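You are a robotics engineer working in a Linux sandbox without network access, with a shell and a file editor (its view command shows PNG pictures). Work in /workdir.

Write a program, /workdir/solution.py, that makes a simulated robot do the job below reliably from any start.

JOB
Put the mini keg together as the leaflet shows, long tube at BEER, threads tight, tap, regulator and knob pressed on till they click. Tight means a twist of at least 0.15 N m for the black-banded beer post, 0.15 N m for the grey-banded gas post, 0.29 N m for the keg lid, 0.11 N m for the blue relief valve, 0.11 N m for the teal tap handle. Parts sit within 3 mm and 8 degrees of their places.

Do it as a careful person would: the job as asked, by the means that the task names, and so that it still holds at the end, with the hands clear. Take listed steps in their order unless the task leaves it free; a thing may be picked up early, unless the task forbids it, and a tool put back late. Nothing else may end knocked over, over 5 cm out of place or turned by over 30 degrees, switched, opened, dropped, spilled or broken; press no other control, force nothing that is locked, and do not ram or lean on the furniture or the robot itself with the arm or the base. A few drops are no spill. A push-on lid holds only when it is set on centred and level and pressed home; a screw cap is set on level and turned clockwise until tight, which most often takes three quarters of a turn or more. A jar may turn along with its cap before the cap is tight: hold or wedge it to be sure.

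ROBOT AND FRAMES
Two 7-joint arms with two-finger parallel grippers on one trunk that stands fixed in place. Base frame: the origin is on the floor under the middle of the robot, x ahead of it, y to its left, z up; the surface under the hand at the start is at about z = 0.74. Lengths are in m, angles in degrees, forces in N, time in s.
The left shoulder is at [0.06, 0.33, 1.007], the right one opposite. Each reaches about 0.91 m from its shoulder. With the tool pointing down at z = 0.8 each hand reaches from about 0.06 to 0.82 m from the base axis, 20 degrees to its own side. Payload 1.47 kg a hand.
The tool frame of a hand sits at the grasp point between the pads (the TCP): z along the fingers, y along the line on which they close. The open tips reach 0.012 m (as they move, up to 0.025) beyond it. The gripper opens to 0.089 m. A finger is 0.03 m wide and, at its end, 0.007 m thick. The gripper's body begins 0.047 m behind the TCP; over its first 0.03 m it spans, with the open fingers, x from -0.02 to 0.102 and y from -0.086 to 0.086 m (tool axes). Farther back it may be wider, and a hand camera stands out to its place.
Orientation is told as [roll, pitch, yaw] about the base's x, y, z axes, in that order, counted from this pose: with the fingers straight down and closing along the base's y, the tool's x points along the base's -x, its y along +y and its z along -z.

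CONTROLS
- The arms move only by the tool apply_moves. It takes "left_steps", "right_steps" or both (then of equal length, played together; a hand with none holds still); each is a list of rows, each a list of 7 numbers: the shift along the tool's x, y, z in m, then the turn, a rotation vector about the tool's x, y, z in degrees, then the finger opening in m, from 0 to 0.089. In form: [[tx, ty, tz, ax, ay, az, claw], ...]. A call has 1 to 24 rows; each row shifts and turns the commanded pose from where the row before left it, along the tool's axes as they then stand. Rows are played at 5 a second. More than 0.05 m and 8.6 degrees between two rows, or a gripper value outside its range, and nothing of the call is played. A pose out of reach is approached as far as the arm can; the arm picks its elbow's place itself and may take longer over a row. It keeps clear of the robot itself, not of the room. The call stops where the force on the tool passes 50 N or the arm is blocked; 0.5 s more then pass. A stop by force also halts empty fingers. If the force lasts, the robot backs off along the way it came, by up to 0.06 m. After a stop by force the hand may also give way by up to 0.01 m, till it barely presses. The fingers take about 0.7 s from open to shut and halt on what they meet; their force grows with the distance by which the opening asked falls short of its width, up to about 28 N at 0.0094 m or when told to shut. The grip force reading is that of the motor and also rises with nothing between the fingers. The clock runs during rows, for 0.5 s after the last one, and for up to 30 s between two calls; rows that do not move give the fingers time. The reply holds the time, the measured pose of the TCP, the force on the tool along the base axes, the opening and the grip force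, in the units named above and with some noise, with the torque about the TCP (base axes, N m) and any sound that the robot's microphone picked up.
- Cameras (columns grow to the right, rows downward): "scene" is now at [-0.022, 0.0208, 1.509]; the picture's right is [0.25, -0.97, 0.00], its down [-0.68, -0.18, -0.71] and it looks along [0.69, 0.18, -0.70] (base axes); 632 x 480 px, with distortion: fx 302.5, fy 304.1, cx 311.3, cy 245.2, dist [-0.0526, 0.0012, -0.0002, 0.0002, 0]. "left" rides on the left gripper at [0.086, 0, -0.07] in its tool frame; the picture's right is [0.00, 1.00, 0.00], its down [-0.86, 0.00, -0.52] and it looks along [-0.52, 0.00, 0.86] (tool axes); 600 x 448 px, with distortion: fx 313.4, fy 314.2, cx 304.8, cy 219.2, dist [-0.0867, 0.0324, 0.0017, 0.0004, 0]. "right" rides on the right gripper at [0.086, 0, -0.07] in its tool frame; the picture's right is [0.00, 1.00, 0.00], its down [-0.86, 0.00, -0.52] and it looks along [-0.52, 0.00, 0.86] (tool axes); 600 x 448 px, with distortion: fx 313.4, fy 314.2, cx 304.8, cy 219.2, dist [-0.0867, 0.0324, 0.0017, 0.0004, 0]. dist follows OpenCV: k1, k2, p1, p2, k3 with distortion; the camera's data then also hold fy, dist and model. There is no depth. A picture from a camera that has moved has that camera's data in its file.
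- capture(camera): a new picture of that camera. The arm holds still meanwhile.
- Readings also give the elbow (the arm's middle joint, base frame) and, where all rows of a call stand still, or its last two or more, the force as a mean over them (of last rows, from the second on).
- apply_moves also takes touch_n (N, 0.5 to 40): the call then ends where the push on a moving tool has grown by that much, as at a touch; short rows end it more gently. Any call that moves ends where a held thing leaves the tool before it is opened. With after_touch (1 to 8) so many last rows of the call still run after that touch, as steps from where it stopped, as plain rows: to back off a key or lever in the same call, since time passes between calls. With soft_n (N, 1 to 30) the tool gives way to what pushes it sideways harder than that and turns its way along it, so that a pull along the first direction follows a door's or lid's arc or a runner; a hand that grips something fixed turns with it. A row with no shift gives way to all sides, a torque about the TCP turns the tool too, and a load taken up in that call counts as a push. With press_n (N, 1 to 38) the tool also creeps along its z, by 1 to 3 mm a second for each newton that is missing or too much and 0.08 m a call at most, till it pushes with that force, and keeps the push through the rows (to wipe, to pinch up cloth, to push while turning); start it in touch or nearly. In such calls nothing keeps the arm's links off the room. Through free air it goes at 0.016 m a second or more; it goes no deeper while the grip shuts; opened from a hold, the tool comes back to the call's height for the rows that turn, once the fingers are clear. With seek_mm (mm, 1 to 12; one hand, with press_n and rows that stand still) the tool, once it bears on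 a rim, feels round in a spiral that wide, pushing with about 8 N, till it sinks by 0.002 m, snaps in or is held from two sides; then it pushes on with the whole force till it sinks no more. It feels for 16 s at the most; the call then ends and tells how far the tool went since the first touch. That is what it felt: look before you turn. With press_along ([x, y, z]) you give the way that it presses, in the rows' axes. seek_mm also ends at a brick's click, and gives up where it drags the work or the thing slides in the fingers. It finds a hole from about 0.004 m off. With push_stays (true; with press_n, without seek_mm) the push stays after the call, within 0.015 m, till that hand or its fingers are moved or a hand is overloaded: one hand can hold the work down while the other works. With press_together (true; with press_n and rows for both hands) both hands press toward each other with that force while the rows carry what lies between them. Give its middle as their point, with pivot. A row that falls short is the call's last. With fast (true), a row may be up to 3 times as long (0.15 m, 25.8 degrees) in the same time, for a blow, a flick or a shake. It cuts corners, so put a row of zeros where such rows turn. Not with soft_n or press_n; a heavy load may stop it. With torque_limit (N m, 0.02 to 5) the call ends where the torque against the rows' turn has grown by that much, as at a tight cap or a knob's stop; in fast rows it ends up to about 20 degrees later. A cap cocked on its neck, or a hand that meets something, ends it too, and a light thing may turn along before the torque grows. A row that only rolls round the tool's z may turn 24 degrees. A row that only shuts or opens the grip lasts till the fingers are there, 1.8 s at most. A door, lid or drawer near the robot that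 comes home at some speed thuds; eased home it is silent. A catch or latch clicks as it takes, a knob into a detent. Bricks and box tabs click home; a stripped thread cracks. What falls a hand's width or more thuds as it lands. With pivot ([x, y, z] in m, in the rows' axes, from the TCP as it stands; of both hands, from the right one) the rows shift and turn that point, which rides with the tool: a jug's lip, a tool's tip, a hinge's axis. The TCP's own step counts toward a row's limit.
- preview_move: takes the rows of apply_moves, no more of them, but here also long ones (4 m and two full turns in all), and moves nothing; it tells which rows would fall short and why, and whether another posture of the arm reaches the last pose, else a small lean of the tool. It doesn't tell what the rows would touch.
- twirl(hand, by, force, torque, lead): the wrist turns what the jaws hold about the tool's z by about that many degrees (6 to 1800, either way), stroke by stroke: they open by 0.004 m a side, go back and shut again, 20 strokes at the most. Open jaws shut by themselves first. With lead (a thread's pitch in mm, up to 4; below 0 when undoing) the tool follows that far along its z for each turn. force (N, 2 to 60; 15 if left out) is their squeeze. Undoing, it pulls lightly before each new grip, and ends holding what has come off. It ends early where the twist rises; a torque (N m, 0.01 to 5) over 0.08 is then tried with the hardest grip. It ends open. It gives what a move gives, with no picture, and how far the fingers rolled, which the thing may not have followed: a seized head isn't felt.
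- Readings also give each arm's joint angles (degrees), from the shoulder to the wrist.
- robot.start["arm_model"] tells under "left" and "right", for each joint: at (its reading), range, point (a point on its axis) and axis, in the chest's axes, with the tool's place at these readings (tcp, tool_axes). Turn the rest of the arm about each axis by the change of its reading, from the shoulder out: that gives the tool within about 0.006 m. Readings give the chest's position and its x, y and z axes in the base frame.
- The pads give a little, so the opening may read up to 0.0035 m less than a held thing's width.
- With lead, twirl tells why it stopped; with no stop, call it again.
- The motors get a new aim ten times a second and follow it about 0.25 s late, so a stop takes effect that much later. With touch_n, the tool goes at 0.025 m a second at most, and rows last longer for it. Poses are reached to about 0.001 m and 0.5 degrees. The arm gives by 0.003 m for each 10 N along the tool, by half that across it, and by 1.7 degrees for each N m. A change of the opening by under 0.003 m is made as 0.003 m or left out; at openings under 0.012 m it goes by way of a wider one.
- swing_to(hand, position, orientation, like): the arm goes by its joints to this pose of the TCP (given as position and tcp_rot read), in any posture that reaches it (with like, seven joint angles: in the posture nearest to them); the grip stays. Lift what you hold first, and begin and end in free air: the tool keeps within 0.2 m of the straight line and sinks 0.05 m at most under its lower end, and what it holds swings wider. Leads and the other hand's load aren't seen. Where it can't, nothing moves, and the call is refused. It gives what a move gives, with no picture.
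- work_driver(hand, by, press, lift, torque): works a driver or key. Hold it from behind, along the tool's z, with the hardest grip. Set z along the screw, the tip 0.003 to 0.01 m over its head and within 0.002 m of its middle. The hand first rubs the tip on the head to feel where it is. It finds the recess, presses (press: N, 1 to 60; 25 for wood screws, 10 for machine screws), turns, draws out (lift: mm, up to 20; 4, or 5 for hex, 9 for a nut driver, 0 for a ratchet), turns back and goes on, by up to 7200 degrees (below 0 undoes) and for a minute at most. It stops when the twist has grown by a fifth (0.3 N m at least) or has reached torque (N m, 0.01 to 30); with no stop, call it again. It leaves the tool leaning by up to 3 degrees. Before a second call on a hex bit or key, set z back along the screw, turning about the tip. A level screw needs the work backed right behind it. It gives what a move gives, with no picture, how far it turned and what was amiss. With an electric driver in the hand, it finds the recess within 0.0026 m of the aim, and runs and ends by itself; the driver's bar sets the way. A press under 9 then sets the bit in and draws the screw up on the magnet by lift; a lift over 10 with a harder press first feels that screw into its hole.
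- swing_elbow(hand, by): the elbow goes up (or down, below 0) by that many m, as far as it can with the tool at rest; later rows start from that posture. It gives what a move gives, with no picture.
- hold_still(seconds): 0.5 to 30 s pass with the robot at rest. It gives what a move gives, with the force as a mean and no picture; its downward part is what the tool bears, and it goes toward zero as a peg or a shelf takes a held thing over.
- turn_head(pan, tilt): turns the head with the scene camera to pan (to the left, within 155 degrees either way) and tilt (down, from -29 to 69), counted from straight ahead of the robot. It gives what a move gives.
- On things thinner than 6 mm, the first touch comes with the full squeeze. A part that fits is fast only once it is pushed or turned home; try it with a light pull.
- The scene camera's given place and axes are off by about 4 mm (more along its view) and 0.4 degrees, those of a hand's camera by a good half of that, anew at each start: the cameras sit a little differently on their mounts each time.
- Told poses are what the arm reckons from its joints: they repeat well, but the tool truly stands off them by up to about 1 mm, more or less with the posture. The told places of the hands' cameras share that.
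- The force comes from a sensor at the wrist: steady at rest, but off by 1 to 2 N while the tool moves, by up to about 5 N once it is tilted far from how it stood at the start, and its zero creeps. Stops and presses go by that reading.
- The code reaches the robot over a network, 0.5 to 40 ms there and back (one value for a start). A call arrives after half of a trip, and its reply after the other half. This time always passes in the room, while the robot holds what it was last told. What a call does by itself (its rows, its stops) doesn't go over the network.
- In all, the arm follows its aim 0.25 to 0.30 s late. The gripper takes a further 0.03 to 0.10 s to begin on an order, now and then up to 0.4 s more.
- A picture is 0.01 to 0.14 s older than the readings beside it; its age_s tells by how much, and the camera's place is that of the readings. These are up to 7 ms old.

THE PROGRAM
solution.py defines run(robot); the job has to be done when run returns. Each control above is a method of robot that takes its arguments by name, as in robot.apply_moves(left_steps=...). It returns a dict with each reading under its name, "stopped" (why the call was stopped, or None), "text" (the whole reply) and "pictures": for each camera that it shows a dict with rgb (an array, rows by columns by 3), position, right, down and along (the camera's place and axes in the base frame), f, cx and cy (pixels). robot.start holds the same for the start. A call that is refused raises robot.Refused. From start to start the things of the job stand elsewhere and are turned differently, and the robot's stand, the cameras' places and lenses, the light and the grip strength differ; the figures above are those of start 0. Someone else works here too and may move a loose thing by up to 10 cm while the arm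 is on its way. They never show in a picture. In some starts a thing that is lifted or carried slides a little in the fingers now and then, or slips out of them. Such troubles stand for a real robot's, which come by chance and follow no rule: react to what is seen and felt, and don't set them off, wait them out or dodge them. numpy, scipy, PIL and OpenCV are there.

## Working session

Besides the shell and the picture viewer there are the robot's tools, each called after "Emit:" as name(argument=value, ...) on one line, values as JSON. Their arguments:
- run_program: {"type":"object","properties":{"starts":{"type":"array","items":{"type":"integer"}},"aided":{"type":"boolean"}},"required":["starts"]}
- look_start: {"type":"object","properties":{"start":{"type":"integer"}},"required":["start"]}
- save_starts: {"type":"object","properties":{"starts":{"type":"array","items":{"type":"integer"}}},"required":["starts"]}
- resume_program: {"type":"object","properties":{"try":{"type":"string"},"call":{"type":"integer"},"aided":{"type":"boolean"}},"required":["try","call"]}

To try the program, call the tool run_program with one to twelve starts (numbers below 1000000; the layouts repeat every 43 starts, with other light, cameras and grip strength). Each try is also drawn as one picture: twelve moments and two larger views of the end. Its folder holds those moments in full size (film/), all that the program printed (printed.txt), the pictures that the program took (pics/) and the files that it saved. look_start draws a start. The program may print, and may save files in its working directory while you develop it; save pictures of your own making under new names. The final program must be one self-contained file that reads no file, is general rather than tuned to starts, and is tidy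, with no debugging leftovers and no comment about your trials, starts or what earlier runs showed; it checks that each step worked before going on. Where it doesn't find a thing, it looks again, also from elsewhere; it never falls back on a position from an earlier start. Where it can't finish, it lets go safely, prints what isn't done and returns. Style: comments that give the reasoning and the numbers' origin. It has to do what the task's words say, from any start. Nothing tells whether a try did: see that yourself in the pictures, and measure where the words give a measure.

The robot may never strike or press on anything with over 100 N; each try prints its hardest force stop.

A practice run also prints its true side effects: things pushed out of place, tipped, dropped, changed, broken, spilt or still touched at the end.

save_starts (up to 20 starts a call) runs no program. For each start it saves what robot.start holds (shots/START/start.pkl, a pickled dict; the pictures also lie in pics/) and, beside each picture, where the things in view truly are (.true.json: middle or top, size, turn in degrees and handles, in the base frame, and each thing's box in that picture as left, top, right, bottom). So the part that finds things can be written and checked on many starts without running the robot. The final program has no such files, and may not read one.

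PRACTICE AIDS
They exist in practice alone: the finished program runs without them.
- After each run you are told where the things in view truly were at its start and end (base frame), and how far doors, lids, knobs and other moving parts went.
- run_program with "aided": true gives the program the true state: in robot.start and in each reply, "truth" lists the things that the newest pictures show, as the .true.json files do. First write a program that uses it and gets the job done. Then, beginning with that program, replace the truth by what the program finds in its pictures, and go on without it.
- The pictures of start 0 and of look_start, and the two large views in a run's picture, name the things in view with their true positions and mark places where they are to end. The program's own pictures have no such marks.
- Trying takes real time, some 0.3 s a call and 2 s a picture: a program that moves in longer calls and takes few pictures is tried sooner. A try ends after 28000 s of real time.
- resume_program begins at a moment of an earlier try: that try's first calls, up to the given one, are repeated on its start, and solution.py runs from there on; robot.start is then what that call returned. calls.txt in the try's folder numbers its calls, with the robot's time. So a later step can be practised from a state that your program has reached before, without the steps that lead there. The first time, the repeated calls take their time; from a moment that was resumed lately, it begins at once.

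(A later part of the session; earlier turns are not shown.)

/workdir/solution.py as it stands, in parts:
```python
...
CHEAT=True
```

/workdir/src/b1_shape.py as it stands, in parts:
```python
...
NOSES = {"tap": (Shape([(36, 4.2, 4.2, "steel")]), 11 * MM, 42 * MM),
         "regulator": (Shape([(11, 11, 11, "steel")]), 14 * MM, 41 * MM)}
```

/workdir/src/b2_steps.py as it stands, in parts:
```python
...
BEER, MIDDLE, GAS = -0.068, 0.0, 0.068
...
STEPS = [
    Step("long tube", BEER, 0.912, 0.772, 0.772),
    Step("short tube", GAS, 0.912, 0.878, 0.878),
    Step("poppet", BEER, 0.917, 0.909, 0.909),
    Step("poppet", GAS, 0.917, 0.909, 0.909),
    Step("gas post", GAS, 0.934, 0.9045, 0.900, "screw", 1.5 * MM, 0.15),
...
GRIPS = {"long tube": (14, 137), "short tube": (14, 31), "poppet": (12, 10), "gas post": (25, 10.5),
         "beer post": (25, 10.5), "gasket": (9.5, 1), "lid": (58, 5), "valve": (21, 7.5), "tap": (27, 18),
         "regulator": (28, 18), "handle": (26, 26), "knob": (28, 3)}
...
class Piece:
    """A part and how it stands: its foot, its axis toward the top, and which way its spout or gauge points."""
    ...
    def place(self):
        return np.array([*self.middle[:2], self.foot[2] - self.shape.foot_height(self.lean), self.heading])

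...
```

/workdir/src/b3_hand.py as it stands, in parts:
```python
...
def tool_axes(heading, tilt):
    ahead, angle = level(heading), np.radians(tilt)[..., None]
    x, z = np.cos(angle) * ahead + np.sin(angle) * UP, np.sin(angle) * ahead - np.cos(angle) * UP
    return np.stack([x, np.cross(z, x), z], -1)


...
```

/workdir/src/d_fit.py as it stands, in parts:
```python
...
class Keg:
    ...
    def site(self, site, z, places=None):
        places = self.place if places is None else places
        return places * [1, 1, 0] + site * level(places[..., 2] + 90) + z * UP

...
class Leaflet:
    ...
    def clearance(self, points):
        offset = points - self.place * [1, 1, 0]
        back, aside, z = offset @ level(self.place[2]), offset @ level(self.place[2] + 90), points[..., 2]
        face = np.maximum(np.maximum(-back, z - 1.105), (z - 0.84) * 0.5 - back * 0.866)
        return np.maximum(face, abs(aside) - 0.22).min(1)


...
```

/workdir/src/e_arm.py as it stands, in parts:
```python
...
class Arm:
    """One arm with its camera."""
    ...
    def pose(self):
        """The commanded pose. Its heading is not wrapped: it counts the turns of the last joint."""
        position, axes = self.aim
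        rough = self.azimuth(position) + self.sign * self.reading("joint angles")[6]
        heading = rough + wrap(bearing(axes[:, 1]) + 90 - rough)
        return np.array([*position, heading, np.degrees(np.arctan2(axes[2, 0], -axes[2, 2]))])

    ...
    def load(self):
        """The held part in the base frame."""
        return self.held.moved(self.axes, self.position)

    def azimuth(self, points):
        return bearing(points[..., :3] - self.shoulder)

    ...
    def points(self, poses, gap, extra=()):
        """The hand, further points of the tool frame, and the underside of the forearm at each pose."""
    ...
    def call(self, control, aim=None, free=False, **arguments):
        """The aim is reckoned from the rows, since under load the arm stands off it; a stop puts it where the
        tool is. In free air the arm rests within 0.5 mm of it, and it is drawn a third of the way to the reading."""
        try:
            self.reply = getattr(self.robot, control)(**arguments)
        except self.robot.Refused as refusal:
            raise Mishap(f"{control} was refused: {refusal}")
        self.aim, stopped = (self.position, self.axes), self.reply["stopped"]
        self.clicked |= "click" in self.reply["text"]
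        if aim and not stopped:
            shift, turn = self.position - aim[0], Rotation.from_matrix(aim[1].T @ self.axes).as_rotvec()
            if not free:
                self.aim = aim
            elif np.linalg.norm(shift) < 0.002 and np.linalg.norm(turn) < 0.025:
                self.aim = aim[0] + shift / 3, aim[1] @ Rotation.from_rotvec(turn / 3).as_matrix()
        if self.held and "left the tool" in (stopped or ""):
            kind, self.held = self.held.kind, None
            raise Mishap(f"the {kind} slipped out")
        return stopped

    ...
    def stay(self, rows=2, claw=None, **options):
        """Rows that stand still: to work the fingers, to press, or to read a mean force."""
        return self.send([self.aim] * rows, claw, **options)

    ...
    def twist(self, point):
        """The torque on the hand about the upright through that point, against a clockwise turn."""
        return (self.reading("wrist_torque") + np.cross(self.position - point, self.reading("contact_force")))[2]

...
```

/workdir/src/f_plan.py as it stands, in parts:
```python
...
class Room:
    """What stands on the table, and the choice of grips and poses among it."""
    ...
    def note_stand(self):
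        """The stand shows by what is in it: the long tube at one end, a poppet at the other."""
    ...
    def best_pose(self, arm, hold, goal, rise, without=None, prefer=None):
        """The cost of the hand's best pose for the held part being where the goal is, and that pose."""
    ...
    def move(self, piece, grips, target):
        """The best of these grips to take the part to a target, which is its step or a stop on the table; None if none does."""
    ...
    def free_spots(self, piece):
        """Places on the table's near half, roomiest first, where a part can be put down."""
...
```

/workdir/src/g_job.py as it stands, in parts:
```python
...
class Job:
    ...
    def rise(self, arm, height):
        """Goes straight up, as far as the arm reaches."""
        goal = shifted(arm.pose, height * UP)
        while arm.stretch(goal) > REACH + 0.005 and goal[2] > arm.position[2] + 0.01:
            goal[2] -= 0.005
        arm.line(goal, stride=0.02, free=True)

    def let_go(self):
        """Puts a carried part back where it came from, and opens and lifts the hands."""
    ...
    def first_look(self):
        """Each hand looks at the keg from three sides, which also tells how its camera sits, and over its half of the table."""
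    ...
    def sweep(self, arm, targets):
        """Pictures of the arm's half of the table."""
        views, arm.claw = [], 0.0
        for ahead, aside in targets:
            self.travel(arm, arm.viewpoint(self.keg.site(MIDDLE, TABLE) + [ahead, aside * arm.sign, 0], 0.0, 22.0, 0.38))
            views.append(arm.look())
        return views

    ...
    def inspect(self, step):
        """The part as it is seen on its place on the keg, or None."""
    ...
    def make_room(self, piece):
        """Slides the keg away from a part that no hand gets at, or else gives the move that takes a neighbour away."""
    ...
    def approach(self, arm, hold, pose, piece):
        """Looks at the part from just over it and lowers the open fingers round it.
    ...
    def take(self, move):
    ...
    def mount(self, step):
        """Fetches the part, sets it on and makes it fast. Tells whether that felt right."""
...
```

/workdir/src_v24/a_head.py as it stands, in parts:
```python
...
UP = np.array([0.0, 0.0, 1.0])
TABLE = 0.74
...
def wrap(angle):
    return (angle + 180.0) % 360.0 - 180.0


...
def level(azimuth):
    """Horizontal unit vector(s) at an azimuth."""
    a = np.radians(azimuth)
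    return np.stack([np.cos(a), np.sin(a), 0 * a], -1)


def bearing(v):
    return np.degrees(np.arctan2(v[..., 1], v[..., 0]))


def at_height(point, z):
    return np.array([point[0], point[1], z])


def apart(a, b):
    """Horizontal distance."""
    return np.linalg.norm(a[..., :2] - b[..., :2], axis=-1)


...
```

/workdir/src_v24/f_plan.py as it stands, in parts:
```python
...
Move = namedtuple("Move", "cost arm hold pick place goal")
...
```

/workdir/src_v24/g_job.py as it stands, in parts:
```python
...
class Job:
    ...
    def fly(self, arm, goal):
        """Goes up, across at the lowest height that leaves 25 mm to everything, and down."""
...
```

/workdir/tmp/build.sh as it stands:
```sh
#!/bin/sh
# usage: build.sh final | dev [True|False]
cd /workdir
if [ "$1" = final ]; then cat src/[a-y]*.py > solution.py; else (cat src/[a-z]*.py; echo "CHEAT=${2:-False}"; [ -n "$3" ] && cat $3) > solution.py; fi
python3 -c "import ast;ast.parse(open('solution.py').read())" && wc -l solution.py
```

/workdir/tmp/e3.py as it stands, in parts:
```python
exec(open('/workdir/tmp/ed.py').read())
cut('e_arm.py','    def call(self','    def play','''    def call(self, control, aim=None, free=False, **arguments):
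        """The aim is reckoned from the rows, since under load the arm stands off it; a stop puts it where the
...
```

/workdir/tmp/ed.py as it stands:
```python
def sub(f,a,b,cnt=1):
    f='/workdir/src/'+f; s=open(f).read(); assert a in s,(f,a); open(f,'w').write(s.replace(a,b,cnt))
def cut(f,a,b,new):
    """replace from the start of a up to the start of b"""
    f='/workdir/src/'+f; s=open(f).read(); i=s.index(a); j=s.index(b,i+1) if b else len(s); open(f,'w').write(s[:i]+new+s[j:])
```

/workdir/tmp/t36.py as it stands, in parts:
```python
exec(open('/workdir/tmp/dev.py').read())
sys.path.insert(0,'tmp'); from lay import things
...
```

```bash
cd /workdir; python3 - <<'E'
exec(open('/workdir/tmp/ed.py').read())
sub('e_arm.py','''self.clicked |= "click" in self.reply["text"]''','''self.clicked |= any(sound in self.reply["text"].partition("heard:")[2] for sound in ("snap", "click"))''')
exec(open('/workdir/tmp/dev.py').read())
ps=load('024_start6','sweep')
for t in ps[-1]['truth']+ps[-5]['truth']:
    if t.get('tilt',0)>20: print(t)
E
cat > src/z_dev.py <<'E'


# ============================== development only ==============================
import re, pickle, time, traceback, builtins, os
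np.set_printoptions(precision=4, suppress=True, linewidth=200)
NAMES={'long dip tube':'long tube','short dip tube':'short tube','poppet':'poppet','grey-banded gas post':'gas post','black-banded beer post':'beer post','lid gasket':'gasket','keg lid':'lid','blue relief valve':'valve','black beer tap':'tap','grey gas regulator':'regulator','teal tap handle':'handle','yellow pressure knob':'knob'}
class DEV: job=None; n=0; calls=0; t=0; tag=''; truth=None; T={}; log=None; cheat=False; surveys=0; most=8
def note(*a):
    if DEV.log is None: DEV.log=open('log.txt','w')
    builtins.print(*a,file=DEV.log,flush=True)
def print(*a): note('!!',*a); builtins.print('t%.0f'%DEV.t,*a)
def truefoot(t):
    n=NAMES[t['name']]; c=np.array(t['centre']); off={'tap':0.016,'regulator':0.0045}.get(n,0)
    return at_height(c-off*level(np.array(t['yaw']-90.)),t['foot_top_z'][0])
class Spy:
    def __init__(s,r): s.r=r; s.start=r.start; s.Refused=r.Refused; s.last=r.start
    def __getattr__(s,name):
        def f(**k):
            out=getattr(s.r,name)(**k); DEV.calls+=1
            if name=='capture':
                c=k['camera']; p=dict(out['pictures'][c]); DEV.n+=1; DEV.truth=out.get('truth'); j=DEV.job
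                a=[a for a in j.arms if a.side==c]
                fr=[f.name for f in traceback.extract_stack()[:-1] if f.name not in('look','f','wrapped')][-1]
                p.update(cam=c,tag=fr+' '+(j.steps[0].kind if j.steps else ''),truth=DEV.truth,call=DEV.calls,read={kk:v for kk,v in {**s.last,**out}.items() if kk not in('pictures','truth')},
                         keg=j.keg.place.copy(),todo=len(j.steps),leaflet=j.room.leaflet.place.copy(),mount=a[0].mount.copy() if a else None,
                         held=a and a[0].held and (a[0].held.kind,a[0].held.foot.copy(),a[0].held.axis.copy(),a[0].held.nose),lowest=j.move and j.move.hold.lowest,
                         loose=[(q.kind,q.foot.copy(),q.axis.copy(),q.nose) for q in j.room.loose],stand=j.room.stand)
                pickle.dump(p,open('p%03d.pkl'%DEV.n,'wb')); note('#%d   pic %03d %s'%(DEV.calls,DEV.n,p['tag']))
                return out
            s.last=out; DEV.t=out['t']; h=k.get('hand') or ('left' if 'left_steps' in k else 'right')
            extra=[l for l in out['text'].split('\n') if not l.startswith(('left','right','chest','head','t:','truth','stopped'))]
            R=Rotation.from_euler('xyz',out[h+'_tcp_rot'],degrees=True).as_matrix()*[-1,1,-1]
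            fr=[f.name for f in traceback.extract_stack()[:-1] if f.name not in('call','send','play','line','stay','f','wrapped')][-1]
            note('#%d t%.1f %s %s n%d'%(DEV.calls,out['t'],h[0],fr if name=='apply_moves' else name,len(k.get(h+'_steps',[]))),','.join('%s=%s'%(kk[:6],np.round(np.array(v,float),2)) for kk,v in k.items() if 'steps' not in kk and kk not in('hand','press_along') and v is not False),
                 '%.4f %.4f %.4f'%tuple(out[h+'_position']),'h%.1f t%.1f'%(wrap(bearing(R[:,1])+90),np.degrees(np.arctan2(R[2,0],-R[2,2]))),'F%.1f,%.1f,%.1f'%tuple(out[h+'_contact_force']),'T%.2f,%.2f,%.2f'%tuple(out[h+'_wrist_torque']) if fr in('tighten','press','stroke') else '','g%.1f/%.0f'%(out[h+'_finger_gap']*1000,out[h+'_gripper_force']),
                 'q3=%.0f q7=%.0f'%(out[h+'_joint angles'][2],out[h+'_joint angles'][6]),re.sub(r' \(\w+ hand\)|stopped in |the force on the tool changed by as much as was asked|; the commanded.*','',out['stopped'] or '')[:110],*[e[:200] for e in extra])
            return out
        return f
def true_pieces(truth):
    return [(Piece(NAMES[t['name']],truefoot(t),UP,level(t['yaw']-90.) if NAMES[t['name']] in NOSES else None),t) for t in truth or [] if t['name'] in NAMES]
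def boxmid(q): P=q.points(); return (P.min(0)+P.max(0))/2
def wrap_method(cls,name,after=None,before=None):
    old=getattr(cls,name)
    def wrapped(self,*a,**k):
        if before: before(self,*a)
        r=old(self,*a,**k)
        if after:
            o=after(self,r,*a)
            if o is not None: r=o
        return r
    setattr(cls,name,wrapped)
_look=Arm.look
def look(self):
    v=_look(self); v.truth=DEV.truth; return v
Arm.look=look
def after_stock(job,r,views):
    T={}
    for v in views:
        for p,t in true_pieces(v.truth): T[(p.kind,tuple(t['centre']))]=(p,t)
    want=[s.kind for s in job.steps]; good=[]
    for p,t in T.values():
        if p.kind not in want or (min(apart(p.foot,job.keg.site(s,0)) for s in(BEER,MIDDLE,GAS))<0.01 and t['tilt']<30 and p.foot[2]>0.76): continue
        if t['tilt']>8:
            m=[q for q in job.room.loose if q.kind==p.kind and not q.upright and np.linalg.norm(q.middle-t['centre'])<0.022]
            print('LYING',p.kind,t['centre'],t['tilt'],'found' if m else 'MISSED'); good+=m[:1]; continue
        m=[q for q in job.room.loose if q.kind==p.kind and q.upright and np.linalg.norm(q.middle-p.middle)<0.006 and (p.nose is None or p.nose@q.nose>0.96)]
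        if not m and DEV.cheat!=2: print('MISSED',p.kind,(p.foot-job.keg.site(0,0)).round(3))
        good.append(m[0] if m else p)
    if T and DEV.cheat: job.room.loose=good; job.room.stand=[] if len(job.steps)==13 else job.room.stand; job.room.note_stand()
    note('stock',[(q.kind,q.foot.round(3).tolist(),round(q.lean)) for q in job.room.loose],'keg',job.keg.place,'leaflet',job.room.leaflet.place)
_stock=Job.take_stock
def take_stock(job,views):
    if DEV.cheat!=2: _stock(job,views)
    else: job.room.loose=[]
    after_stock(job,None,views)
Job.take_stock=take_stock
def before_survey(job):
    DEV.surveys+=1
    if DEV.surveys>DEV.most: raise RuntimeError('dev stop')
wrap_method(Job,'survey',None,before_survey)
wrap_method(Job,'catch_thread',lambda j,r,*a: note('      CAUGHT',r))
def after_tight(j,r,arm,hold,step,foot,*a): note('      TIGHT',r,step.kind,'%.3f'%arm.twist(foot),'turned %.0f'%DEV.turned)
wrap_method(Job,'tighten',after_tight)
def before_stroke(j,arm,*a): DEV.h0=arm.pose[3]
def after_stroke(j,r,arm,*a): DEV.turned+=DEV.h0-arm.pose[3]
wrap_method(Job,'stroke',after_stroke,before_stroke)
_do=Job.do
def do(job,step):
    DEV.turned=0
    if DEV.cheat and step.site in getattr(DEV,'skip',[]) and step.kind in ('tap','regulator','handle','knob','valve'): return print('SKIP',step.kind)
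    try: _do(job,step)
    except Skip:
        print('SKIP',step.kind)
        if step.kind in('gas post','beer post','lid','tap','regulator'): DEV.skip=getattr(DEV,'skip',[])+[step.site]
Job.do=do
class Skip(Exception): pass
def before_fetch(job,step):
    if DEV.cheat and not any(p.kind==step.kind for p in job.room.loose): raise Skip
wrap_method(Job,'fetch',None,before_fetch)
_confirm=Job.confirm
def confirm(job,view,piece):
    try: return _confirm(job,view,piece)
    except Mishap:
        c=[(p,t) for p,t in true_pieces(view.truth) if p.kind==piece.kind]
        near=[p for p,t in c if t['tilt']<5 and apart(p.foot,piece.foot)<0.008]
        if near: print('CONFIRM FAILED',piece.kind)
        if DEV.cheat and near: return near[0]
        raise
Job.confirm=confirm
def after_confirm(job,r,view,piece):
    c=[(p,t) for p,t in true_pieces(view.truth) if p.kind==piece.kind]
    if c:
        p,t=min(c,key=lambda c:apart(c[0].foot,piece.foot))
        if not piece.upright: return note('      confirm lying',((boxmid(r)-t['centre'])*1000).round(1),'heading %.0f lean %.0f'%(r.heading,r.lean),t['yaw'],t['tilt'])
        note('      confirm err',((r.foot-p.foot)*1000).round(1),'nose',None if p.nose is None else wrap(bearing(r.nose)-bearing(p.nose)).round(),'moved',(apart(p.foot,piece.foot)*1000).round())
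        if apart(r.foot,p.foot)>0.003 or (p.nose is not None and p.nose@r.nose<0.99):
            print('BAD CONFIRM',p.kind)
            if DEV.cheat and t['tilt']<5: return p
wrap_method(Job,'confirm',after_confirm)
def after_plan(room,m,piece,step):
    if not m: return print('no plan',piece.kind,(piece.foot-room.keg.site(0,0)).round(3))
    note('== plan',piece.kind,m.arm.side,'cost %.1f tilt %.0f width %.0f'%(m.cost,m.hold.tilt,m.hold.width*1000),'pick',m.pick,'place',m.place)
wrap_method(Room,'plan',after_plan)
def after_set(job,r,arm,hold,step,*a): note('      SET',r,'aim err',(tool_axes(arm.pose[3],0.).T@(DEV.target-arm.load.foot)*1000).round(1)[:2],'foot z %.4f'%arm.load.foot[2])
wrap_method(Job,'set_on',after_set)
def before_sight(job,arm,hold,step): DEV.f0=hold.piece.foot.copy(); DEV.k0=job.keg.place.copy()
def after_sight(job,r,arm,hold,step):
    DEV.target=r; e=''
    for p,t in true_pieces(DEV.truth):
        if p.kind==step.kind and np.linalg.norm(np.array(t['centre'])-arm.load.middle)<0.04:
            e='true-believed %s tilt %s'%((tool_axes(arm.pose[3],0.).T@(p.middle-arm.load.middle)*[1000,1000,-1000]).round(1),t['tilt'])
    note('      sight: in hand moved',((hold.piece.foot-DEV.f0)*1000).round(1),'lean %.1f %.1f'%(hold.tilt-arm.pose[4],np.degrees(hold.piece.axis[1])),'keg moved',((job.keg.place-DEV.k0)*1000).round(1)[:2],'site',((r-job.keg.site(step.site,r[2]))*1000).round(1)[:2],e)
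wrap_method(Job,'sight',after_sight,before_sight)
def after_view(job,r,*a):
    k=[t for t in DEV.truth or [] if t['name']=='mini keg']
    note('      keg',job.keg.place,*(['err',((job.keg.place-k[0]['centre'])*1000).round(1)[:2],'yaw',k[0]['yaw']] if k else []))
wrap_method(Job,'view_keg',after_view)
def after_check(job,r,step):
    e=None
    for p,t in true_pieces(DEV.truth):
        if p.kind==step.kind and apart(p.foot,job.keg.site(step.site,0))<0.03 and p.foot[2]>0.76:
            e=(p.foot-job.keg.site(step.site,step.home))*1000
            note('      TRUE',e.round(1),'tilt',t['tilt'],'yaw',t['yaw'])
            if abs(e[2])>1.6 or t['tilt']>3: print('NOT HOME',step.kind,e.round(1),t['tilt'])
    note('      CHECK',step.kind,r and ((r.foot-job.keg.site(step.site,step.home))*1000).round(1),'%.2f'%getattr(job,'seen',0))
    if e is not None and not r: print('NOT SEEN',step.kind)
wrap_method(Job,'inspect',after_check)
_init=Job.__init__
def init(self,robot): _init(self,robot); DEV.job=self
Job.__init__=init
_run=run
def run(robot):
    t0=time.time(); DEV.cheat=CHEAT
    try: _run(Spy(robot))
    except Exception: note(traceback.format_exc()); builtins.print(traceback.format_exc()[-400:] if 'dev stop' not in traceback.format_exc() else 'dev stop')
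    builtins.print('real %.0f cpu %.0f'%(time.time()-t0,time.process_time()))
E
cat > tmp/x2.py <<'E'
GRIPS['gasket']=(58,1)
_goal=Room.goal
def goal(room,step,hold):
    g=_goal(room,step,hold)
    if step.kind=='gasket': g.foot[2]=step.home+0.001
    return g
Room.goal=goal
_grasp=Job.grasp
def grasp(job,arm,width,claw=0.0):
    if job.steps[0].kind=='gasket' and claw==0 and width>0.05: claw=0.0555
    _grasp(job,arm,width,claw)
Job.grasp=grasp
def exp(job):
    job.first_look(); room=job.room
    job.steps=[STEPS[6]]+[s for s in STEPS if s.kind!='gasket']; DEV.turned=0
    try: job.mount(STEPS[6])
    except Mishap as e: print(e); job.let_go()
    job.inspect(STEPS[6]); job.steps.pop(0)
    # keg slide
    real=Room.room_for
    def some(room,piece):
        outline=room.keg.site(MIDDLE,TABLE+0.005)+0.102*level(np.arange(0,360,5.0))
        return max((0.038*w for w in level(np.arange(0,360,30.))),key=lambda s:room.clearance((outline+s)[None],keg=False)[0])
    Room.room_for=some
    try: job.make_room(None)
    except Mishap as e: print(e); job.let_go()
    Room.room_for=real
    # drops
    for kind in ('gas post','tap','regulator','lid','knob','handle','valve','beer post'):
        try:
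            piece=[p for p in room.loose if p.kind==kind][0]
            grips=[g for g in room.grips(piece) if g[2].width>0.01]
            if not grips: continue
            _,arm,hold=min(grips,key=lambda g:g[0]-(g[2].tilt/10 if kind in('lid','knob') else 0))
            pick=room.best_pose(arm,hold,piece,hold.rise,piece)[1]
            spot=room.free_spots(piece)[0]
            if not job.approach(arm,hold,pick,piece): continue
            job.take(Move(0,arm,hold,piece,pick,None,None))
            tilt=-35 if hold.tilt>15 else hold.tilt+55
            job.fly(arm,np.array([*(spot+0.075*UP),arm.azimuth(spot)+np.random.uniform(-40,40),tilt]))
            arm.held=None; arm.stay(3,claw=0.085); job.rise(arm,0.1)
            room.loose.append(Piece('lid',spot))
        except (Mishap,IndexError) as e: print(kind,e); job.let_go()
    for t in SWEEPS:
        for arm in sorted(job.arms,key=lambda a:a.parked): job.sweep(arm,t)
Job.run=exp
E
sh tmp/build.sh dev 2 tmp/x2.py
```

```text
{'name': 'black beer tap', 'centre': [0.622, -0.157, 0.75], 'size': [0.032, 0.064, 0.064], 'yaw': -111.0, 'tilt': 99, 'foot_top_z': [0.723, 0.777]}
{'name': 'grey gas regulator', 'centre': [0.642, -0.349, 0.754], 'size': [0.032, 0.041, 0.064], 'yaw': -66.0, 'tilt': 93, 'foot_top_z': [0.734, 0.775]}
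{'name': 'black beer tap', 'centre': [0.622, -0.157, 0.75], 'size': [0.032, 0.064, 0.064], 'yaw': -111.0, 'tilt': 99, 'foot_top_z': [0.723, 0.777]}
{'name': 'grey gas regulator', 'centre': [0.642, -0.349, 0.754], 'size': [0.032, 0.041, 0.064], 'yaw': -66.0, 'tilt': 93, 'foot_top_z': [0.734, 0.775]}
{'name': 'blue hose plug', 'centre': [0.361, 0.598, 0.748], 'size': [0.018, 0.016, 0.049], 'yaw': 0.0, 'tilt': 90, 'foot_top_z': [0.74, 0.756]}
1863 solution.py
```

```bash
cd /workdir; python3 - <<'E'
exec(open('/workdir/tmp/ed.py').read())
sub('z_dev.py',"def boxmid(q): P=q.points(); return (P.min(0)+P.max(0))/2","def boxmid(q): return q.middle+(0 if q.nose is None else q.nose*{'tap':0.016,'regulator':0.0045}[q.kind])")
sub('z_dev.py',"np.linalg.norm(q.middle-t['centre'])<0.022","np.linalg.norm(boxmid(q)-t['centre'])<0.007")
E
sh tmp/build.sh dev 2 tmp/x2.py
```

```text
1863 solution.py
```

Emit:
run_program(starts=[3,13,25,19], aided=true)

```text
start 3: the program ran to its end; ended at 290 s after 167 calls; force stops 0; side effects: mk knob on the floor; picture: runs/025_start3/film.png
truly, at the start (base frame, m): long dip tube middle [0.517, 0.353, 0.82], turned -70.0 degrees; poppet middle [0.55, 0.263, 0.772], turned -70.0 degrees; short dip tube middle [0.603, 0.434, 0.759], turned 154.0 degrees; poppet middle [0.566, 0.218, 0.772], turned -70.0 degrees; lid gasket middle [0.385, 0.221, 0.743], turned -34.0 degrees; black-banded beer post middle [0.394, 0.078, 0.76], turned 176.0 degrees; black beer tap middle [0.702, -0.032, 0.772], turned 29.0 degrees; grey-banded gas post middle [0.766, 0.401, 0.76], turned -159.0 degrees; grey gas regulator middle [0.708, -0.261, 0.772], turned 10.0 degrees; keg lid middle [0.565, -0.129, 0.749], turned -72.0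 degrees; blue relief valve middle [0.409, -0.206, 0.75], turned -14.0 degrees; teal tap handle middle [0.664, -0.103, 0.767], turned -63.0 degrees; yellow pressure knob middle [0.363, -0.165, 0.747], turned -70.0 degrees; mini keg middle [0.55, 0.05, 0.843], turned -90.0 degrees; valve rest middle [0.52, -0.22, 0.745], turned -90.0 degrees; tube stand middle [0.542, 0.286, 0.754], turned -70.0 degrees
truly, at the end (base frame, m): long dip tube middle [0.517, 0.353, 0.82], turned -70.0 degrees; poppet middle [0.55, 0.263, 0.772], turned -70.0 degrees; short dip tube middle [0.603, 0.434, 0.759], turned 154.0 degrees; poppet middle [0.566, 0.218, 0.772], turned -70.0 degrees; lid gasket middle [0.384, 0.222, 0.743], turned -34.0 degrees; black-banded beer post middle [0.371, -0.127, 0.752], turned 125.0 degrees; black beer tap middle [0.391, 0.131, 0.75], turned -108.0 degrees; grey-banded gas post middle [0.383, -0.023, 0.752], turned -124.0 degrees; grey gas regulator middle [0.511, -0.287, 0.754], turned -107.0 degrees; keg lid middle [0.507, -0.129, 0.749], turned -67.0 degrees; blue relief valve middle [0.329, -0.202, 0.75], turned -171.0 degrees; teal tap handle middle [0.549, -0.183, 0.752], turned -123.0 degrees; mini keg middle [0.542, 0.049, 0.843], turned -86.0 degrees; leaflet middle [0.882, 0.075, 0.973], turned -89.0 degrees; tube stand middle [0.542, 0.286, 0.754], turned -70.0 degrees; leaflet riser middle [0.884, 0.075, 0.79], turned -89.0 degrees
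t127 CONFIRM FAILED tap
t147 CONFIRM FAILED regulator
t165 CONFIRM FAILED lid
t226 valve the arm fell short
t290 Not finished (the arm fell short); left to do: long tube, short tube, poppet, poppet, gas post, beer post, lid, valve, tap, regulator, handle, knob
real 274 cpu 16

start 13: the program ran to its end; ended at 211 s after 123 calls; force stops 0; side effects: mk knob on the floor; picture: runs/025_start13/film.png
truly, at the start (base frame, m): long dip tube middle [0.634, 0.339, 0.82], turned -83.0 degrees; poppet middle [0.645, 0.244, 0.772], turned -83.0 degrees; short dip tube middle [0.768, 0.207, 0.759], turned -12.0 degrees; poppet middle [0.651, 0.196, 0.772], turned -83.0 degrees; lid gasket middle [0.468, -0.107, 0.743], turned 24.0 degrees; black-banded beer post middle [0.464, 0.253, 0.76], turned 95.0 degrees; black beer tap middle [0.761, -0.069, 0.772], turned -107.0 degrees; grey-banded gas post middle [0.572, 0.35, 0.76], turned -1.0 degrees; grey gas regulator middle [0.636, -0.167, 0.772], turned -63.0 degrees; keg lid middle [0.757, 0.009, 0.749], turned -92.0 degrees; blue relief valve middle [0.694, -0.122, 0.75], turned 98.0 degrees; teal tap handle middle [0.445, 0.09, 0.767], turned 25.0 degrees; yellow pressure knob middle [0.429, -0.207, 0.747], turned 122.0 degrees; blue hose plug middle [0.411, 0.649, 0.748], turned 0.0 degrees; mini keg middle [0.6, 0.05, 0.843], turned -90.0 degrees; valve rest middle [0.57, -0.22, 0.745], turned -90.0 degrees
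truly, at the end (base frame, m): long dip tube middle [0.634, 0.339, 0.82], turned -83.0 degrees; poppet middle [0.645, 0.244, 0.772], turned -83.0 degrees; short dip tube middle [0.768, 0.207, 0.759], turned -12.0 degrees; poppet middle [0.651, 0.196, 0.772], turned -83.0 degrees; lid gasket middle [0.469, -0.109, 0.743], turned 26.0 degrees; black-banded beer post middle [0.488, 0.35, 0.76], turned 98.0 degrees; black beer tap middle [0.761, -0.069, 0.772], turned -107.0 degrees; grey-banded gas post middle [0.43, -0.113, 0.752], turned -169.0 degrees; grey gas regulator middle [0.568, -0.224, 0.758], turned -64.0 degrees; keg lid middle [0.757, 0.009, 0.749], turned -92.0 degrees; blue relief valve middle [0.408, -0.222, 0.753], turned -168.0 degrees; teal tap handle middle [0.438, 0.135, 0.752], turned -32.0 degrees; yellow pressure knob middle [0.447, 0.182, 0.007], turned 57.0 degrees; valve rest middle [0.599, -0.24, 0.745], turned -94.0 degrees; blue hose plug middle [0.411, 0.649, 0.748], turned 0.0 degrees; blue gas hose middle [0.445, 0.559, 0.744]
t190 beer post it is no longer where it was
t211 Not finished (the arm fell short); left to do: long tube, short tube, poppet, poppet, gas post, beer post, lid, valve, tap, regulator, handle, knob
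real 207 cpu 14

start 25: the program ran to its end; ended at 243 s after 142 calls; force stops 0; side effects: none; picture: runs/025_start25/film.png
truly, at the start (base frame, m): long dip tube middle [0.599, 0.302, 0.82], turned -111.0 degrees; poppet middle [0.564, 0.212, 0.772], turned -111.0 degrees; short dip tube middle [0.701, 0.251, 0.759], turned 129.0 degrees; poppet middle [0.547, 0.167, 0.772], turned -111.0 degrees; lid gasket middle [0.449, 0.272, 0.743], turned 9.0 degrees; black-banded beer post middle [0.433, 0.139, 0.76], turned 104.0 degrees; black beer tap middle [0.669, -0.242, 0.772], turned 33.0 degrees; grey-banded gas post middle [0.596, 0.384, 0.76], turned -62.0 degrees; grey gas regulator middle [0.757, -0.222, 0.772], turned -96.0 degrees; keg lid middle [0.364, -0.38, 0.749], turned -80.0 degrees; blue relief valve middle [0.382, -0.079, 0.75], turned -43.0 degrees; teal tap handle middle [0.49, -0.14, 0.767], turned 101.0 degrees; yellow pressure knob middle [0.599, -0.228, 0.747], turned -63.0 degrees; mini keg middle [0.55, 0.0, 0.843], turned -90.0 degrees; tube stand middle [0.573, 0.234, 0.754], turned -111.0 degrees; valve rest middle [0.52, -0.27, 0.745], turned -90.0 degrees
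truly, at the end (base frame, m): long dip tube middle [0.599, 0.302, 0.82], turned -111.0 degrees; poppet middle [0.564, 0.212, 0.772], turned -111.0 degrees; short dip tube middle [0.701, 0.251, 0.759], turned 129.0 degrees; poppet middle [0.547, 0.167, 0.772], turned -111.0 degrees; lid gasket middle [0.375, 0.292, 0.743], turned 14.0 degrees; black-banded beer post middle [0.433, 0.139, 0.76], turned 104.0 degrees; black beer tap middle [0.422, 0.206, 0.75], turned -64.0 degrees; grey-banded gas post middle [0.355, -0.203, 0.752], turned 26.0 degrees; grey gas regulator middle [0.34, -0.038, 0.754], turned 150.0 degrees; keg lid middle [0.364, -0.382, 0.749], turned -80.0 degrees; blue relief valve middle [0.413, -0.121, 0.75], turned 79.0 degrees; teal tap handle middle [0.49, -0.14, 0.767], turned 101.0 degrees; yellow pressure knob middle [0.598, -0.228, 0.747], turned -64.0 degrees; mini keg middle [0.555, 0.006, 0.843], turned -94.0 degrees; leaflet middle [0.839, 0.095, 0.973], turned -89.0 degrees; valve rest middle [0.52, -0.27, 0.745], turned -90.0 degrees
t171 lid the arm fell short
t199 knob the arm fell short
t218 handle the arm fell short
t224 valve it is no longer where it was
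t233 beer post the arm fell short
t243 Not finished (the arm fell short); left to do: long tube, short tube, poppet, poppet, gas post, beer post, lid, valve, tap, regulator, handle, knob
real 230 cpu 15

start 19: the program ran to its end; ended at 254 s after 157 calls; force stops 0; side effects: none; picture: runs/025_start19/film.png
truly, at the start (base frame, m): long dip tube middle [0.636, 0.22, 0.82], turned -83.0 degrees; poppet middle [0.647, 0.125, 0.772], turned -83.0 degrees; short dip tube middle [0.702, 0.055, 0.745], turned -131.0 degrees; poppet middle [0.653, 0.077, 0.772], turned -83.0 degrees; lid gasket middle [0.417, 0.093, 0.743], turned -12.0 degrees; black-banded beer post middle [0.463, 0.165, 0.76], turned -126.0 degrees; black beer tap middle [0.724, -0.273, 0.772], turned -18.0 degrees; grey-banded gas post middle [0.408, -0.105, 0.76], turned -90.0 degrees; grey gas regulator middle [0.582, -0.35, 0.772], turned 17.0 degrees; keg lid middle [0.52, -0.27, 0.749], turned 71.0 degrees; blue relief valve middle [0.418, -0.196, 0.75], turned -14.0 degrees; teal tap handle middle [0.694, -0.405, 0.767], turned -71.0 degrees; yellow pressure knob middle [0.394, -0.262, 0.747], turned 172.0 degrees; mini keg middle [0.55, -0.1, 0.843], turned -90.0 degrees; tube stand middle [0.645, 0.148, 0.754], turned -83.0 degrees
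truly, at the end (base frame, m): long dip tube middle [0.636, 0.22, 0.82], turned -83.0 degrees; poppet middle [0.647, 0.125, 0.772], turned -83.0 degrees; short dip tube middle [0.702, 0.055, 0.745], turned -131.0 degrees; poppet middle [0.653, 0.077, 0.772], turned -83.0 degrees; lid gasket middle [0.417, 0.093, 0.743], turned -11.0 degrees; black-banded beer post middle [0.367, 0.165, 0.752], turned -139.0 degrees; black beer tap middle [0.724, -0.273, 0.772], turned -18.0 degrees; grey-banded gas post middle [0.375, 0.025, 0.752], turned 96.0 degrees; grey gas regulator middle [0.395, -0.138, 0.754], turned -46.0 degrees; keg lid middle [0.533, -0.323, 0.749], turned 156.0 degrees; blue relief valve middle [0.524, 0.103, 0.75], turned 89.0 degrees; teal tap handle middle [0.694, -0.405, 0.767], turned -71.0 degrees; yellow pressure knob middle [0.393, -0.264, 0.747], turned 170.0 degrees; mini keg middle [0.562, -0.083, 0.843], turned -101.0 degrees; leaflet middle [0.871, -0.141, 0.973], turned -91.0 degrees; leaflet riser middle [0.872, -0.141, 0.79], turned -91.0 degrees
t46 LYING short tube [0.702, 0.055, 0.745] 85 MISSED
t154 knob apply_moves was refused: row 1 steps farther than a row can; nothing moved
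t171 handle the arm fell short
t254 Not finished (the arm fell short); left to do: long tube, short tube, poppet, poppet, gas post, beer post, lid, valve, tap, regulator, handle, knob
real 246 cpu 15
```

```bash
cd /workdir; sed -n '36,75p' runs/025_start3/log.txt | cut -c1-200; echo; sed -n '36,75p' runs/025_start19/log.txt | cut -c1-200 | grep -v "pic\|fly"
```

```text
stock [('long tube', [0.517, 0.353, 0.748], 0), ('poppet', [0.55, 0.263, 0.76], 0), ('short tube', [0.603, 0.434, 0.74], 0), ('poppet', [0.566, 0.218, 0.76], 0), ('gasket', [0.385, 0.221, 0.74], 0), (
== plan gasket right cost 1.9 tilt 0 width 58 pick [ 0.385   0.221   0.7622 37.5     0.    ] place [ 0.5503  0.0506  0.9232 37.5     0.    ]
#36 t57.2 l fly n12 fast=1.0 0.3391 0.5800 1.1003 h30.3 t-0.1 F0.2,0.2,-0.2  g0.0/23 q3=-40 q7=6 
#37 t61.7 r fly n20 fast=1.0 0.3846 0.2219 0.7977 h37.6 t0.0 F-0.4,0.4,0.1  g72.0/0 q3=22 q7=32 
#38   pic 016 approach gasket
      confirm err [0. 0. 0.] nose None moved 0.0
#39 t64.4 r descend n10 touch_=5.0 0.3846 0.2213 0.7622 h37.6 t-0.1 F-0.1,0.4,0.0  g72.0/0 q3=21 q7=33 
#40 t65.3 r grasp n1  0.3846 0.2213 0.7622 h37.6 t-0.1 F-0.1,0.2,0.1  g55.7/1 q3=21 q7=33 
#41 t66.3 r rise n2  0.3840 0.2213 0.7978 h37.6 t0.0 F-0.3,0.2,0.1  g54.7/0 q3=22 q7=32 
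#42 t69.6 r fly n14  0.5203 0.0273 0.9854 h37.6 t0.0 F0.1,0.3,-0.3  g54.7/0 q3=20 q7=5 
#43   pic 017 sight gasket
      sight: in hand moved [0. 0. 0.] lean -0.0 0.0 keg moved [0.4 0. ] site [0.1 0.1] 
#44 t71.9 r set_on n8  0.5510 0.0500 0.9438 h37.6 t-0.1 F-0.3,0.3,0.0  g54.7/0 q3=19 q7=6 
#45 t74.9 r lower n12 touch_=7.0 0.5509 0.0503 0.9221 h37.6 t0.0 F-0.1,-0.1,0.7  g55.2/0 q3=19 q7=6 
      SET True aim err [-0.  -0.4] foot z 0.8999
#46 t75.8 r release n1  0.5508 0.0503 0.9220 h37.6 t-0.1 F-0.1,-0.1,0.2  g68.1/0 q3=19 q7=6 
#47 t76.8 r rise n2  0.5505 0.0506 0.9569 h37.6 t-0.1 F0.0,0.8,-0.3  g68.1/0 q3=19 q7=6 
#48 t78.9 r fly n8 fast=1.0 0.4896 0.0503 1.0355 h-0.1 t20.0 F-0.3,0.0,0.1  g0.0/21 q3=16 q7=56 
#49   pic 018 view_keg gasket
      keg [0.5504 0.0506 0.0174] err [0.4 0.6] yaw -90.0
      CHECK gasket [0.5 1.  0. ] 0.43
#50 t81.4 r fly n7 fast=1.0 0.5498 0.0507 0.9661 h37.4 t-0.2 F-0.2,0.0,-0.4  g60.5/0 q3=18 q7=6 
#51 t83.7 r descend n9 touch_=5.0 0.5502 0.0507 0.9310 h37.4 t-0.2 F0.0,0.2,0.0  g60.5/0 q3=18 q7=6 
#52 t85.4 r grasp n1  0.5505 0.0504 0.9312 h37.2 t-0.2 F0.3,-0.1,0.0  g46.5/28 q3=18 q7=6 
#53 t88.5 r make_room n13  0.5330 0.0267 0.9424 h37.5 t1.3 F6.3,12.8,6.9  g46.5/28 q3=19 q7=4 
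#54 t89.5 r make_room n2  0.5332 0.0274 0.9419 h37.6 t1.5 F6.3,13.5,8.3  g46.5/27 q3=19 q7=4 
#55 t91.6 r release n1  0.5338 0.0309 0.9409 h37.9 t2.0 F0.1,0.3,-0.1  g55.9/0 q3=19 q7=4 
#56 t92.5 r rise n2  0.5313 0.0177 0.9659 h37.4 t0.0 F-0.4,0.3,-0.1  g55.9/0 q3=18 q7=4 
#57 t94.5 r fly n7 fast=1.0 0.4702 0.0175 1.0348 h0.0 t20.1 F-0.1,0.2,-0.1  g0.0/23 q3=18 q7=54 
#58   pic 019 view_keg long tube
      keg [0.5429 0.05   4.5174] err [0.9 1. ] yaw -86.0
#59 t98.1 r fly n13 fast=1.0 0.3398 -0.5802 1.0995 h-29.9 t-0.1 F-0.2,0.0,-0.2  g0.0/23 q3=-36 q7=2 
#60 t101.6 l fly n15 fast=1.0 0.7660 0.4004 0.8201 h7.5 t0.0 F0.2,0.1,-0.2  g38.9/0 q3=-29 q7=-7 
#61   pic 020 approach long tube
      confirm err [-0.7 -0.7  0. ] nose None moved 0.0
#62 t104.5 l descend n11 touch_=5.0 0.7649 0.4007 0.7756 h7.6 t-0.0 F0.3,0.3,-0.6  g38.9/0 q3=-28 q7=-8 
#63 t105.4 l grasp n1  0.7648 0.4006 0.7755 h7.6 t-0.0 F-0.1,0.2,-0.8  g26.9/28 q3=-28 q7=-8 
#64 t106.4 l rise n2  0.7647 0.4012 0.8104 h7.6 t-0.0 F0.2,0.4,-0.7  g26.9/28 q3=-28 q7=-7 
#65 t112.1 l fly n24  0.3815 -0.0489 0.9153 h-38.9 t55.2 F-0.3,-1.0,-1.3  g26.9/28 q3=87 q7=63 
#66 t113.6 l fly n5  0.3808 -0.0498 0.8159 h-38.9 t55.2 F-0.6,-0.5,-0.9  g26.9/28 q3=112 q7=66 

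      confirm err [0. 0. 0.] nose None moved 0.0
#36 t55.7 l descend n10 touch_=5.0 0.4175 0.0932 0.7624 h-67.4 t-0.1 F-0.1,0.0,-0.3  g72.0/0 q3=-14 q7=-39 
#37 t56.6 l grasp n1  0.4175 0.0933 0.7624 h-67.4 t-0.1 F-0.1,-0.1,-0.3  g56.0/1 q3=-14 q7=-39 
#38 t57.6 l rise n2  0.4170 0.0931 0.7968 h-67.5 t-0.1 F-0.1,-0.1,-0.5  g55.2/0 q3=-15 q7=-37 
      sight: in hand moved [0. 0. 0.] lean -0.0 -0.0 keg moved [ 0.4 -0.4] site [ 0.1 -0.1] 
#41 t63.1 l set_on n8  0.5514 -0.0995 0.9446 h-37.4 t-0.0 F0.0,-0.1,-0.3  g55.2/0 q3=-13 q7=-1 
#42 t66.0 l lower n12 touch_=7.0 0.5511 -0.0991 0.9228 h-37.4 t-0.0 F0.0,-0.3,-0.3  g55.2/0 q3=-13 q7=-1 
      SET True aim err [-0.   0.6] foot z 0.9004
#43 t67.0 l release n1  0.5511 -0.0991 0.9228 h-37.4 t-0.0 F0.0,-0.2,-0.4  g68.0/0 q3=-13 q7=-1 
#44 t68.0 l rise n2  0.5508 -0.0992 0.9578 h-37.4 t-0.0 F0.1,0.0,-0.5  g68.0/0 q3=-13 q7=-0 
      keg [ 0.5488 -0.0988  0.9575] err [-1.2  1.2] yaw -90.0
      CHECK gasket [ 0. -1.  0.] 0.43
#48 t75.2 l descend n10 touch_=5.0 0.5488 -0.0988 0.9310 h-45.1 t-0.1 F0.1,0.0,-0.4  g60.0/0 q3=-13 q7=-8 
#49 t76.7 l grasp n1  0.5489 -0.0987 0.9312 h-45.0 t-0.2 F0.2,0.4,-0.3  g46.8/28 q3=-12 q7=-8 
#50 t79.9 l make_room n13  0.5827 -0.0970 0.9341 h-45.1 t-1.0 F-12.7,6.2,4.1  g46.0/26 q3=-12 q7=-10 
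#51 t80.8 l make_room n2  0.5830 -0.0975 0.9328 h-45.1 t-0.8 F-12.4,6.5,4.8  g46.0/25 q3=-12 q7=-10 
#52 t82.3 l release n1  0.5840 -0.0976 0.9319 h-45.1 t-0.8 F0.0,-0.2,-0.4  g56.0/0 q3=-12 q7=-10 
#53 t83.3 l rise n2  0.5877 -0.0985 0.9655 h-45.1 t-0.2 F0.1,-0.3,-0.4  g56.0/0 q3=-11 q7=-9 
      keg [  0.562   -0.082  -11.0425] err [0. 1.] yaw -101.0
      confirm err [-0.7  0.7  0. ] nose None moved 0.0
#58 t92.5 l descend n10 touch_=5.0 0.4072 -0.1042 0.7774 h-135.1 t-10.2 F0.1,-0.1,-0.3  g38.8/0 q3=-3 q7=-72 
#59 t93.5 l grasp n1  0.4072 -0.1041 0.7775 h-135.1 t-10.2 F-0.1,0.0,0.0  g26.8/28 q3=-3 q7=-72 
#60 t94.5 l rise n2  0.4070 -0.1049 0.8129 h-135.1 t-10.2 F0.1,-0.3,-0.9  g26.8/28 q3=-2 q7=-72 
#62 t100.9 l exp n3  0.3803 0.0210 0.8138 h-82.0 t44.9 F-0.2,-0.3,-0.8  g85.2/0 q3=-11 q7=-138 
#63 t102.4 l rise n5  0.3805 0.0217 0.9141 h-82.0 t44.8 F-0.1,-0.3,-1.0  g85.2/0 q3=-10 q7=-109 
```

```bash
cd /workdir; for s in 3 13 25 19; do echo == $s; grep -B4 "fell short\|refused" runs/025_start$s/log.txt | cut -c1-330 | head -24; done
```

```text
== 3
#117 t219.4 l swing_elbow n0 by=0.3 0.3394 0.5794 1.1022 h30.1 t0.3 F0.5,0.0,-0.2  g84.9/0 q3=78 q7=-169 
#118 t222.5 l fly n20 fast=1.0 0.3866 0.0384 1.1047 h-32.1 t0.2 F0.4,0.3,-0.4  g34.5/0 q3=19 q7=-165 
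#119 t223.3 l swing_elbow n0 by=0.3 0.3868 0.0386 1.1048 h-32.1 t0.2 F0.6,0.2,-0.4  g34.5/0 q3=19 q7=-165 
#120 t225.8 l fly n15  0.3990 -0.1106 0.9209 h-49.3 t0.7 F0.2,0.0,-0.3  g34.5/0 q3=38 q7=-168 
!! valve the arm fell short
--
#164 t287.7 l swing_elbow n0 by=0.3 0.6132 0.0928 1.0228 h-0.1 t22.2 F0.7,0.4,0.4  g0.0/23 q3=172 q7=-155 
#165 t288.5 l fly n5  0.6133 0.0929 1.0230 h-0.1 t22.0 F0.7,-0.1,0.0  g0.0/23 q3=173 q7=-155 
#166 t289.4 l let_go n1  0.6133 0.0929 1.0230 h-0.1 t22.0 F0.6,0.2,-0.1  g12.0/0 q3=173 q7=-155 
#167 t290.2 l rise n3  0.6123 0.0928 1.0248 h-0.1 t22.0 F-0.1,0.3,0.2  g12.0/0 q3=173 q7=-155 
!! Not finished (the arm fell short); left to do: long tube, short tube, poppet, poppet, gas post, beer post, lid, valve, tap, regulator, handle, knob
== 13
#120 t208.4 r swing_elbow n0 by=0.3 0.5830 -0.2156 1.0996 h-6.9 t17.1 F-0.1,-0.1,-0.1  g0.0/20 q3=-114 q7=-140 
#121 t209.2 r fly n8  0.5901 -0.2031 1.0899 h-5.9 t18.1 F0.2,0.0,-0.2  g0.0/21 q3=-109 q7=-138 
#122 t210.2 r let_go n1  0.5899 -0.2035 1.0901 h-5.9 t18.1 F-0.2,0.0,-0.3  g12.0/0 q3=-109 q7=-138 
#123 t210.9 r rise n3  0.5886 -0.2043 1.0954 h-5.9 t18.1 F0.0,0.0,-0.2  g12.0/0 q3=-109 q7=-138 
!! Not finished (the arm fell short); left to do: long tube, short tube, poppet, poppet, gas post, beer post, lid, valve, tap, regulator, handle, knob
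== 25
#92 t166.2 r swing_elbow n0 by=0.3 0.3671 -0.3687 0.8051 h-105.0 t55.2 F-1.0,0.1,-4.4  g57.6/28 q3=168 q7=-23 
#93 t169.2 r fly n20  0.4311 -0.3177 0.8148 h-58.5 t5.1 F0.1,0.4,-1.4  g57.6/28 q3=175 q7=-112 
#94 t170.1 r swing_elbow n0 by=0.3 0.4308 -0.3176 0.8148 h-58.5 t5.1 F-0.2,0.4,-1.3  g57.6/28 q3=175 q7=-112 
#95 t170.8 r fly n10  0.4319 -0.3151 0.8148 h-56.5 t4.8 F0.1,0.4,-1.6  g57.6/27 q3=176 q7=-114 
!! lid the arm fell short
--
#109 t193.9 r swing_elbow n0 by=0.3 0.5886 -0.2368 0.8048 h37.2 t55.0 F2.4,1.5,2.3  g27.2/28 q3=158 q7=20 
#110 t197.1 r fly n16  0.5500 -0.2384 0.8149 h14.2 t-18.1 F-0.9,-0.1,-1.1  g27.2/28 q3=139 q7=164 
#111 t198.0 r swing_elbow n0 by=0.3 0.5499 -0.2379 0.8149 h14.2 t-18.0 F-0.9,0.0,-0.8  g27.2/28 q3=139 q7=164 
#112 t198.7 r fly n5  0.5498 -0.2386 0.8156 h14.2 t-18.1 F-0.7,0.3,-0.7  g27.2/28 q3=150 q7=168 
!! knob the arm fell short
--
#120 t213.2 r swing_elbow n0 by=0.3 0.5882 -0.2355 0.8446 h37.7 t55.0 F2.3,1.9,2.3  g50.3/0 q3=158 q7=25 
#121 t216.2 r fly n16 fast=1.0 0.5322 -0.1826 0.9500 h-27.1 t17.7 F0.6,0.8,-0.1  g40.5/0 q3=67 q7=176 
#122 t217.0 r swing_elbow n0 by=0.3 0.5315 -0.1824 0.9496 h-27.1 t17.5 F0.8,0.9,0.1  g40.5/0 q3=67 q7=175 
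#123 t217.8 r fly n10  0.5305 -0.1823 0.9484 h-27.0 t17.5 F0.8,1.2,0.1  g40.5/0 q3=67 q7=175 
!! handle the arm fell short
--
#131 t228.7 r swing_elbow n0 by=0.3 0.3823 -0.0785 0.8477 h74.9 t0.1 F0.3,0.4,-0.4  g47.3/0 q3=144 q7=124 
#132 t230.8 r fly n12 fast=1.0 0.4197 0.0822 0.9524 h74.6 t0.7 F0.1,0.3,0.0  g39.3/0 q3=136 q7=143 
#133 t231.7 r swing_elbow n0 by=0.3 0.4199 0.0823 0.9529 h74.6 t0.8 F0.1,0.4,-0.1  g39.3/0 q3=136 q7=143 
#134 t232.6 r fly n7  0.4222 0.0971 0.9199 h75.0 t1.5 F0.0,0.6,0.1  g39.3/0 q3=134 q7=144 
!! beer post the arm fell short
--
== 19
#86 t148.5 r descend n9 touch_=5.0 0.3968 -0.2757 0.7698 h97.5 t55.0 F-0.1,-2.1,0.3  g42.0/0 q3=0 q7=16 
#87 t149.6 r grasp n1  0.3967 -0.2756 0.7699 h97.5 t55.0 F-0.1,-2.2,0.4  g26.8/27 q3=0 q7=16 
#88 t150.6 r rise n2  0.3961 -0.2752 0.8049 h97.5 t54.9 F0.2,-2.6,0.2  g26.8/28 q3=-0 q7=19 
#89 t154.4 r fly n24  0.4886 -0.0302 0.9798 h80.9 t-3.3 F0.2,0.2,-0.1  g26.8/28 q3=-12 q7=131 
!! knob apply_moves was refused: row 1 steps farther than a row can; nothing moved
--
#95 t166.6 r rise n3  0.3943 -0.2753 0.8450 h97.3 t55.0 F0.2,-2.4,0.3  g49.6/0 q3=-13 q7=17 
#96 t169.4 r fly n11 fast=1.0 0.6556 -0.3884 0.8464 h5.9 t7.3 F0.2,-0.2,0.4  g39.6/0 q3=-51 q7=154 
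#97 t170.3 r swing_elbow n0 by=0.3 0.6555 -0.3883 0.8464 h5.9 t7.3 F0.1,-0.2,0.4  g39.6/0 q3=-51 q7=154 
#98 t171.1 r fly n5  0.6555 -0.3893 0.8464 h5.9 t7.3 F0.1,-0.1,0.4  g39.6/0 q3=-51 q7=154 
!! handle the arm fell short
--
#153 t251.9 r swing_elbow n0 by=0.3 0.6241 -0.1267 1.0223 h0.3 t22.0 F-0.7,-0.6,0.3  g0.0/23 q3=-103 q7=175 
#154 t252.7 r fly n5  0.6249 -0.1271 1.0222 h0.3 t22.1 F-0.4,-0.4,-0.1  g0.0/23 q3=-108 q7=175 
#155 t253.7 r let_go n1  0.6249 -0.1271 1.0222 h0.3 t22.1 F-0.5,-0.5,-0.1  g12.0/0 q3=-108 q7=175 
#156 t254.4 r rise n3  0.6237 -0.1280 1.0288 h0.3 t22.1 F-0.8,-0.5,0.1  g12.0/0 q3=-108 q7=176 
!! Not finished (the arm fell short); left to do: long tube, short tube, poppet, poppet, gas post, beer post, lid, valve, tap, regulator, handle, knob
```

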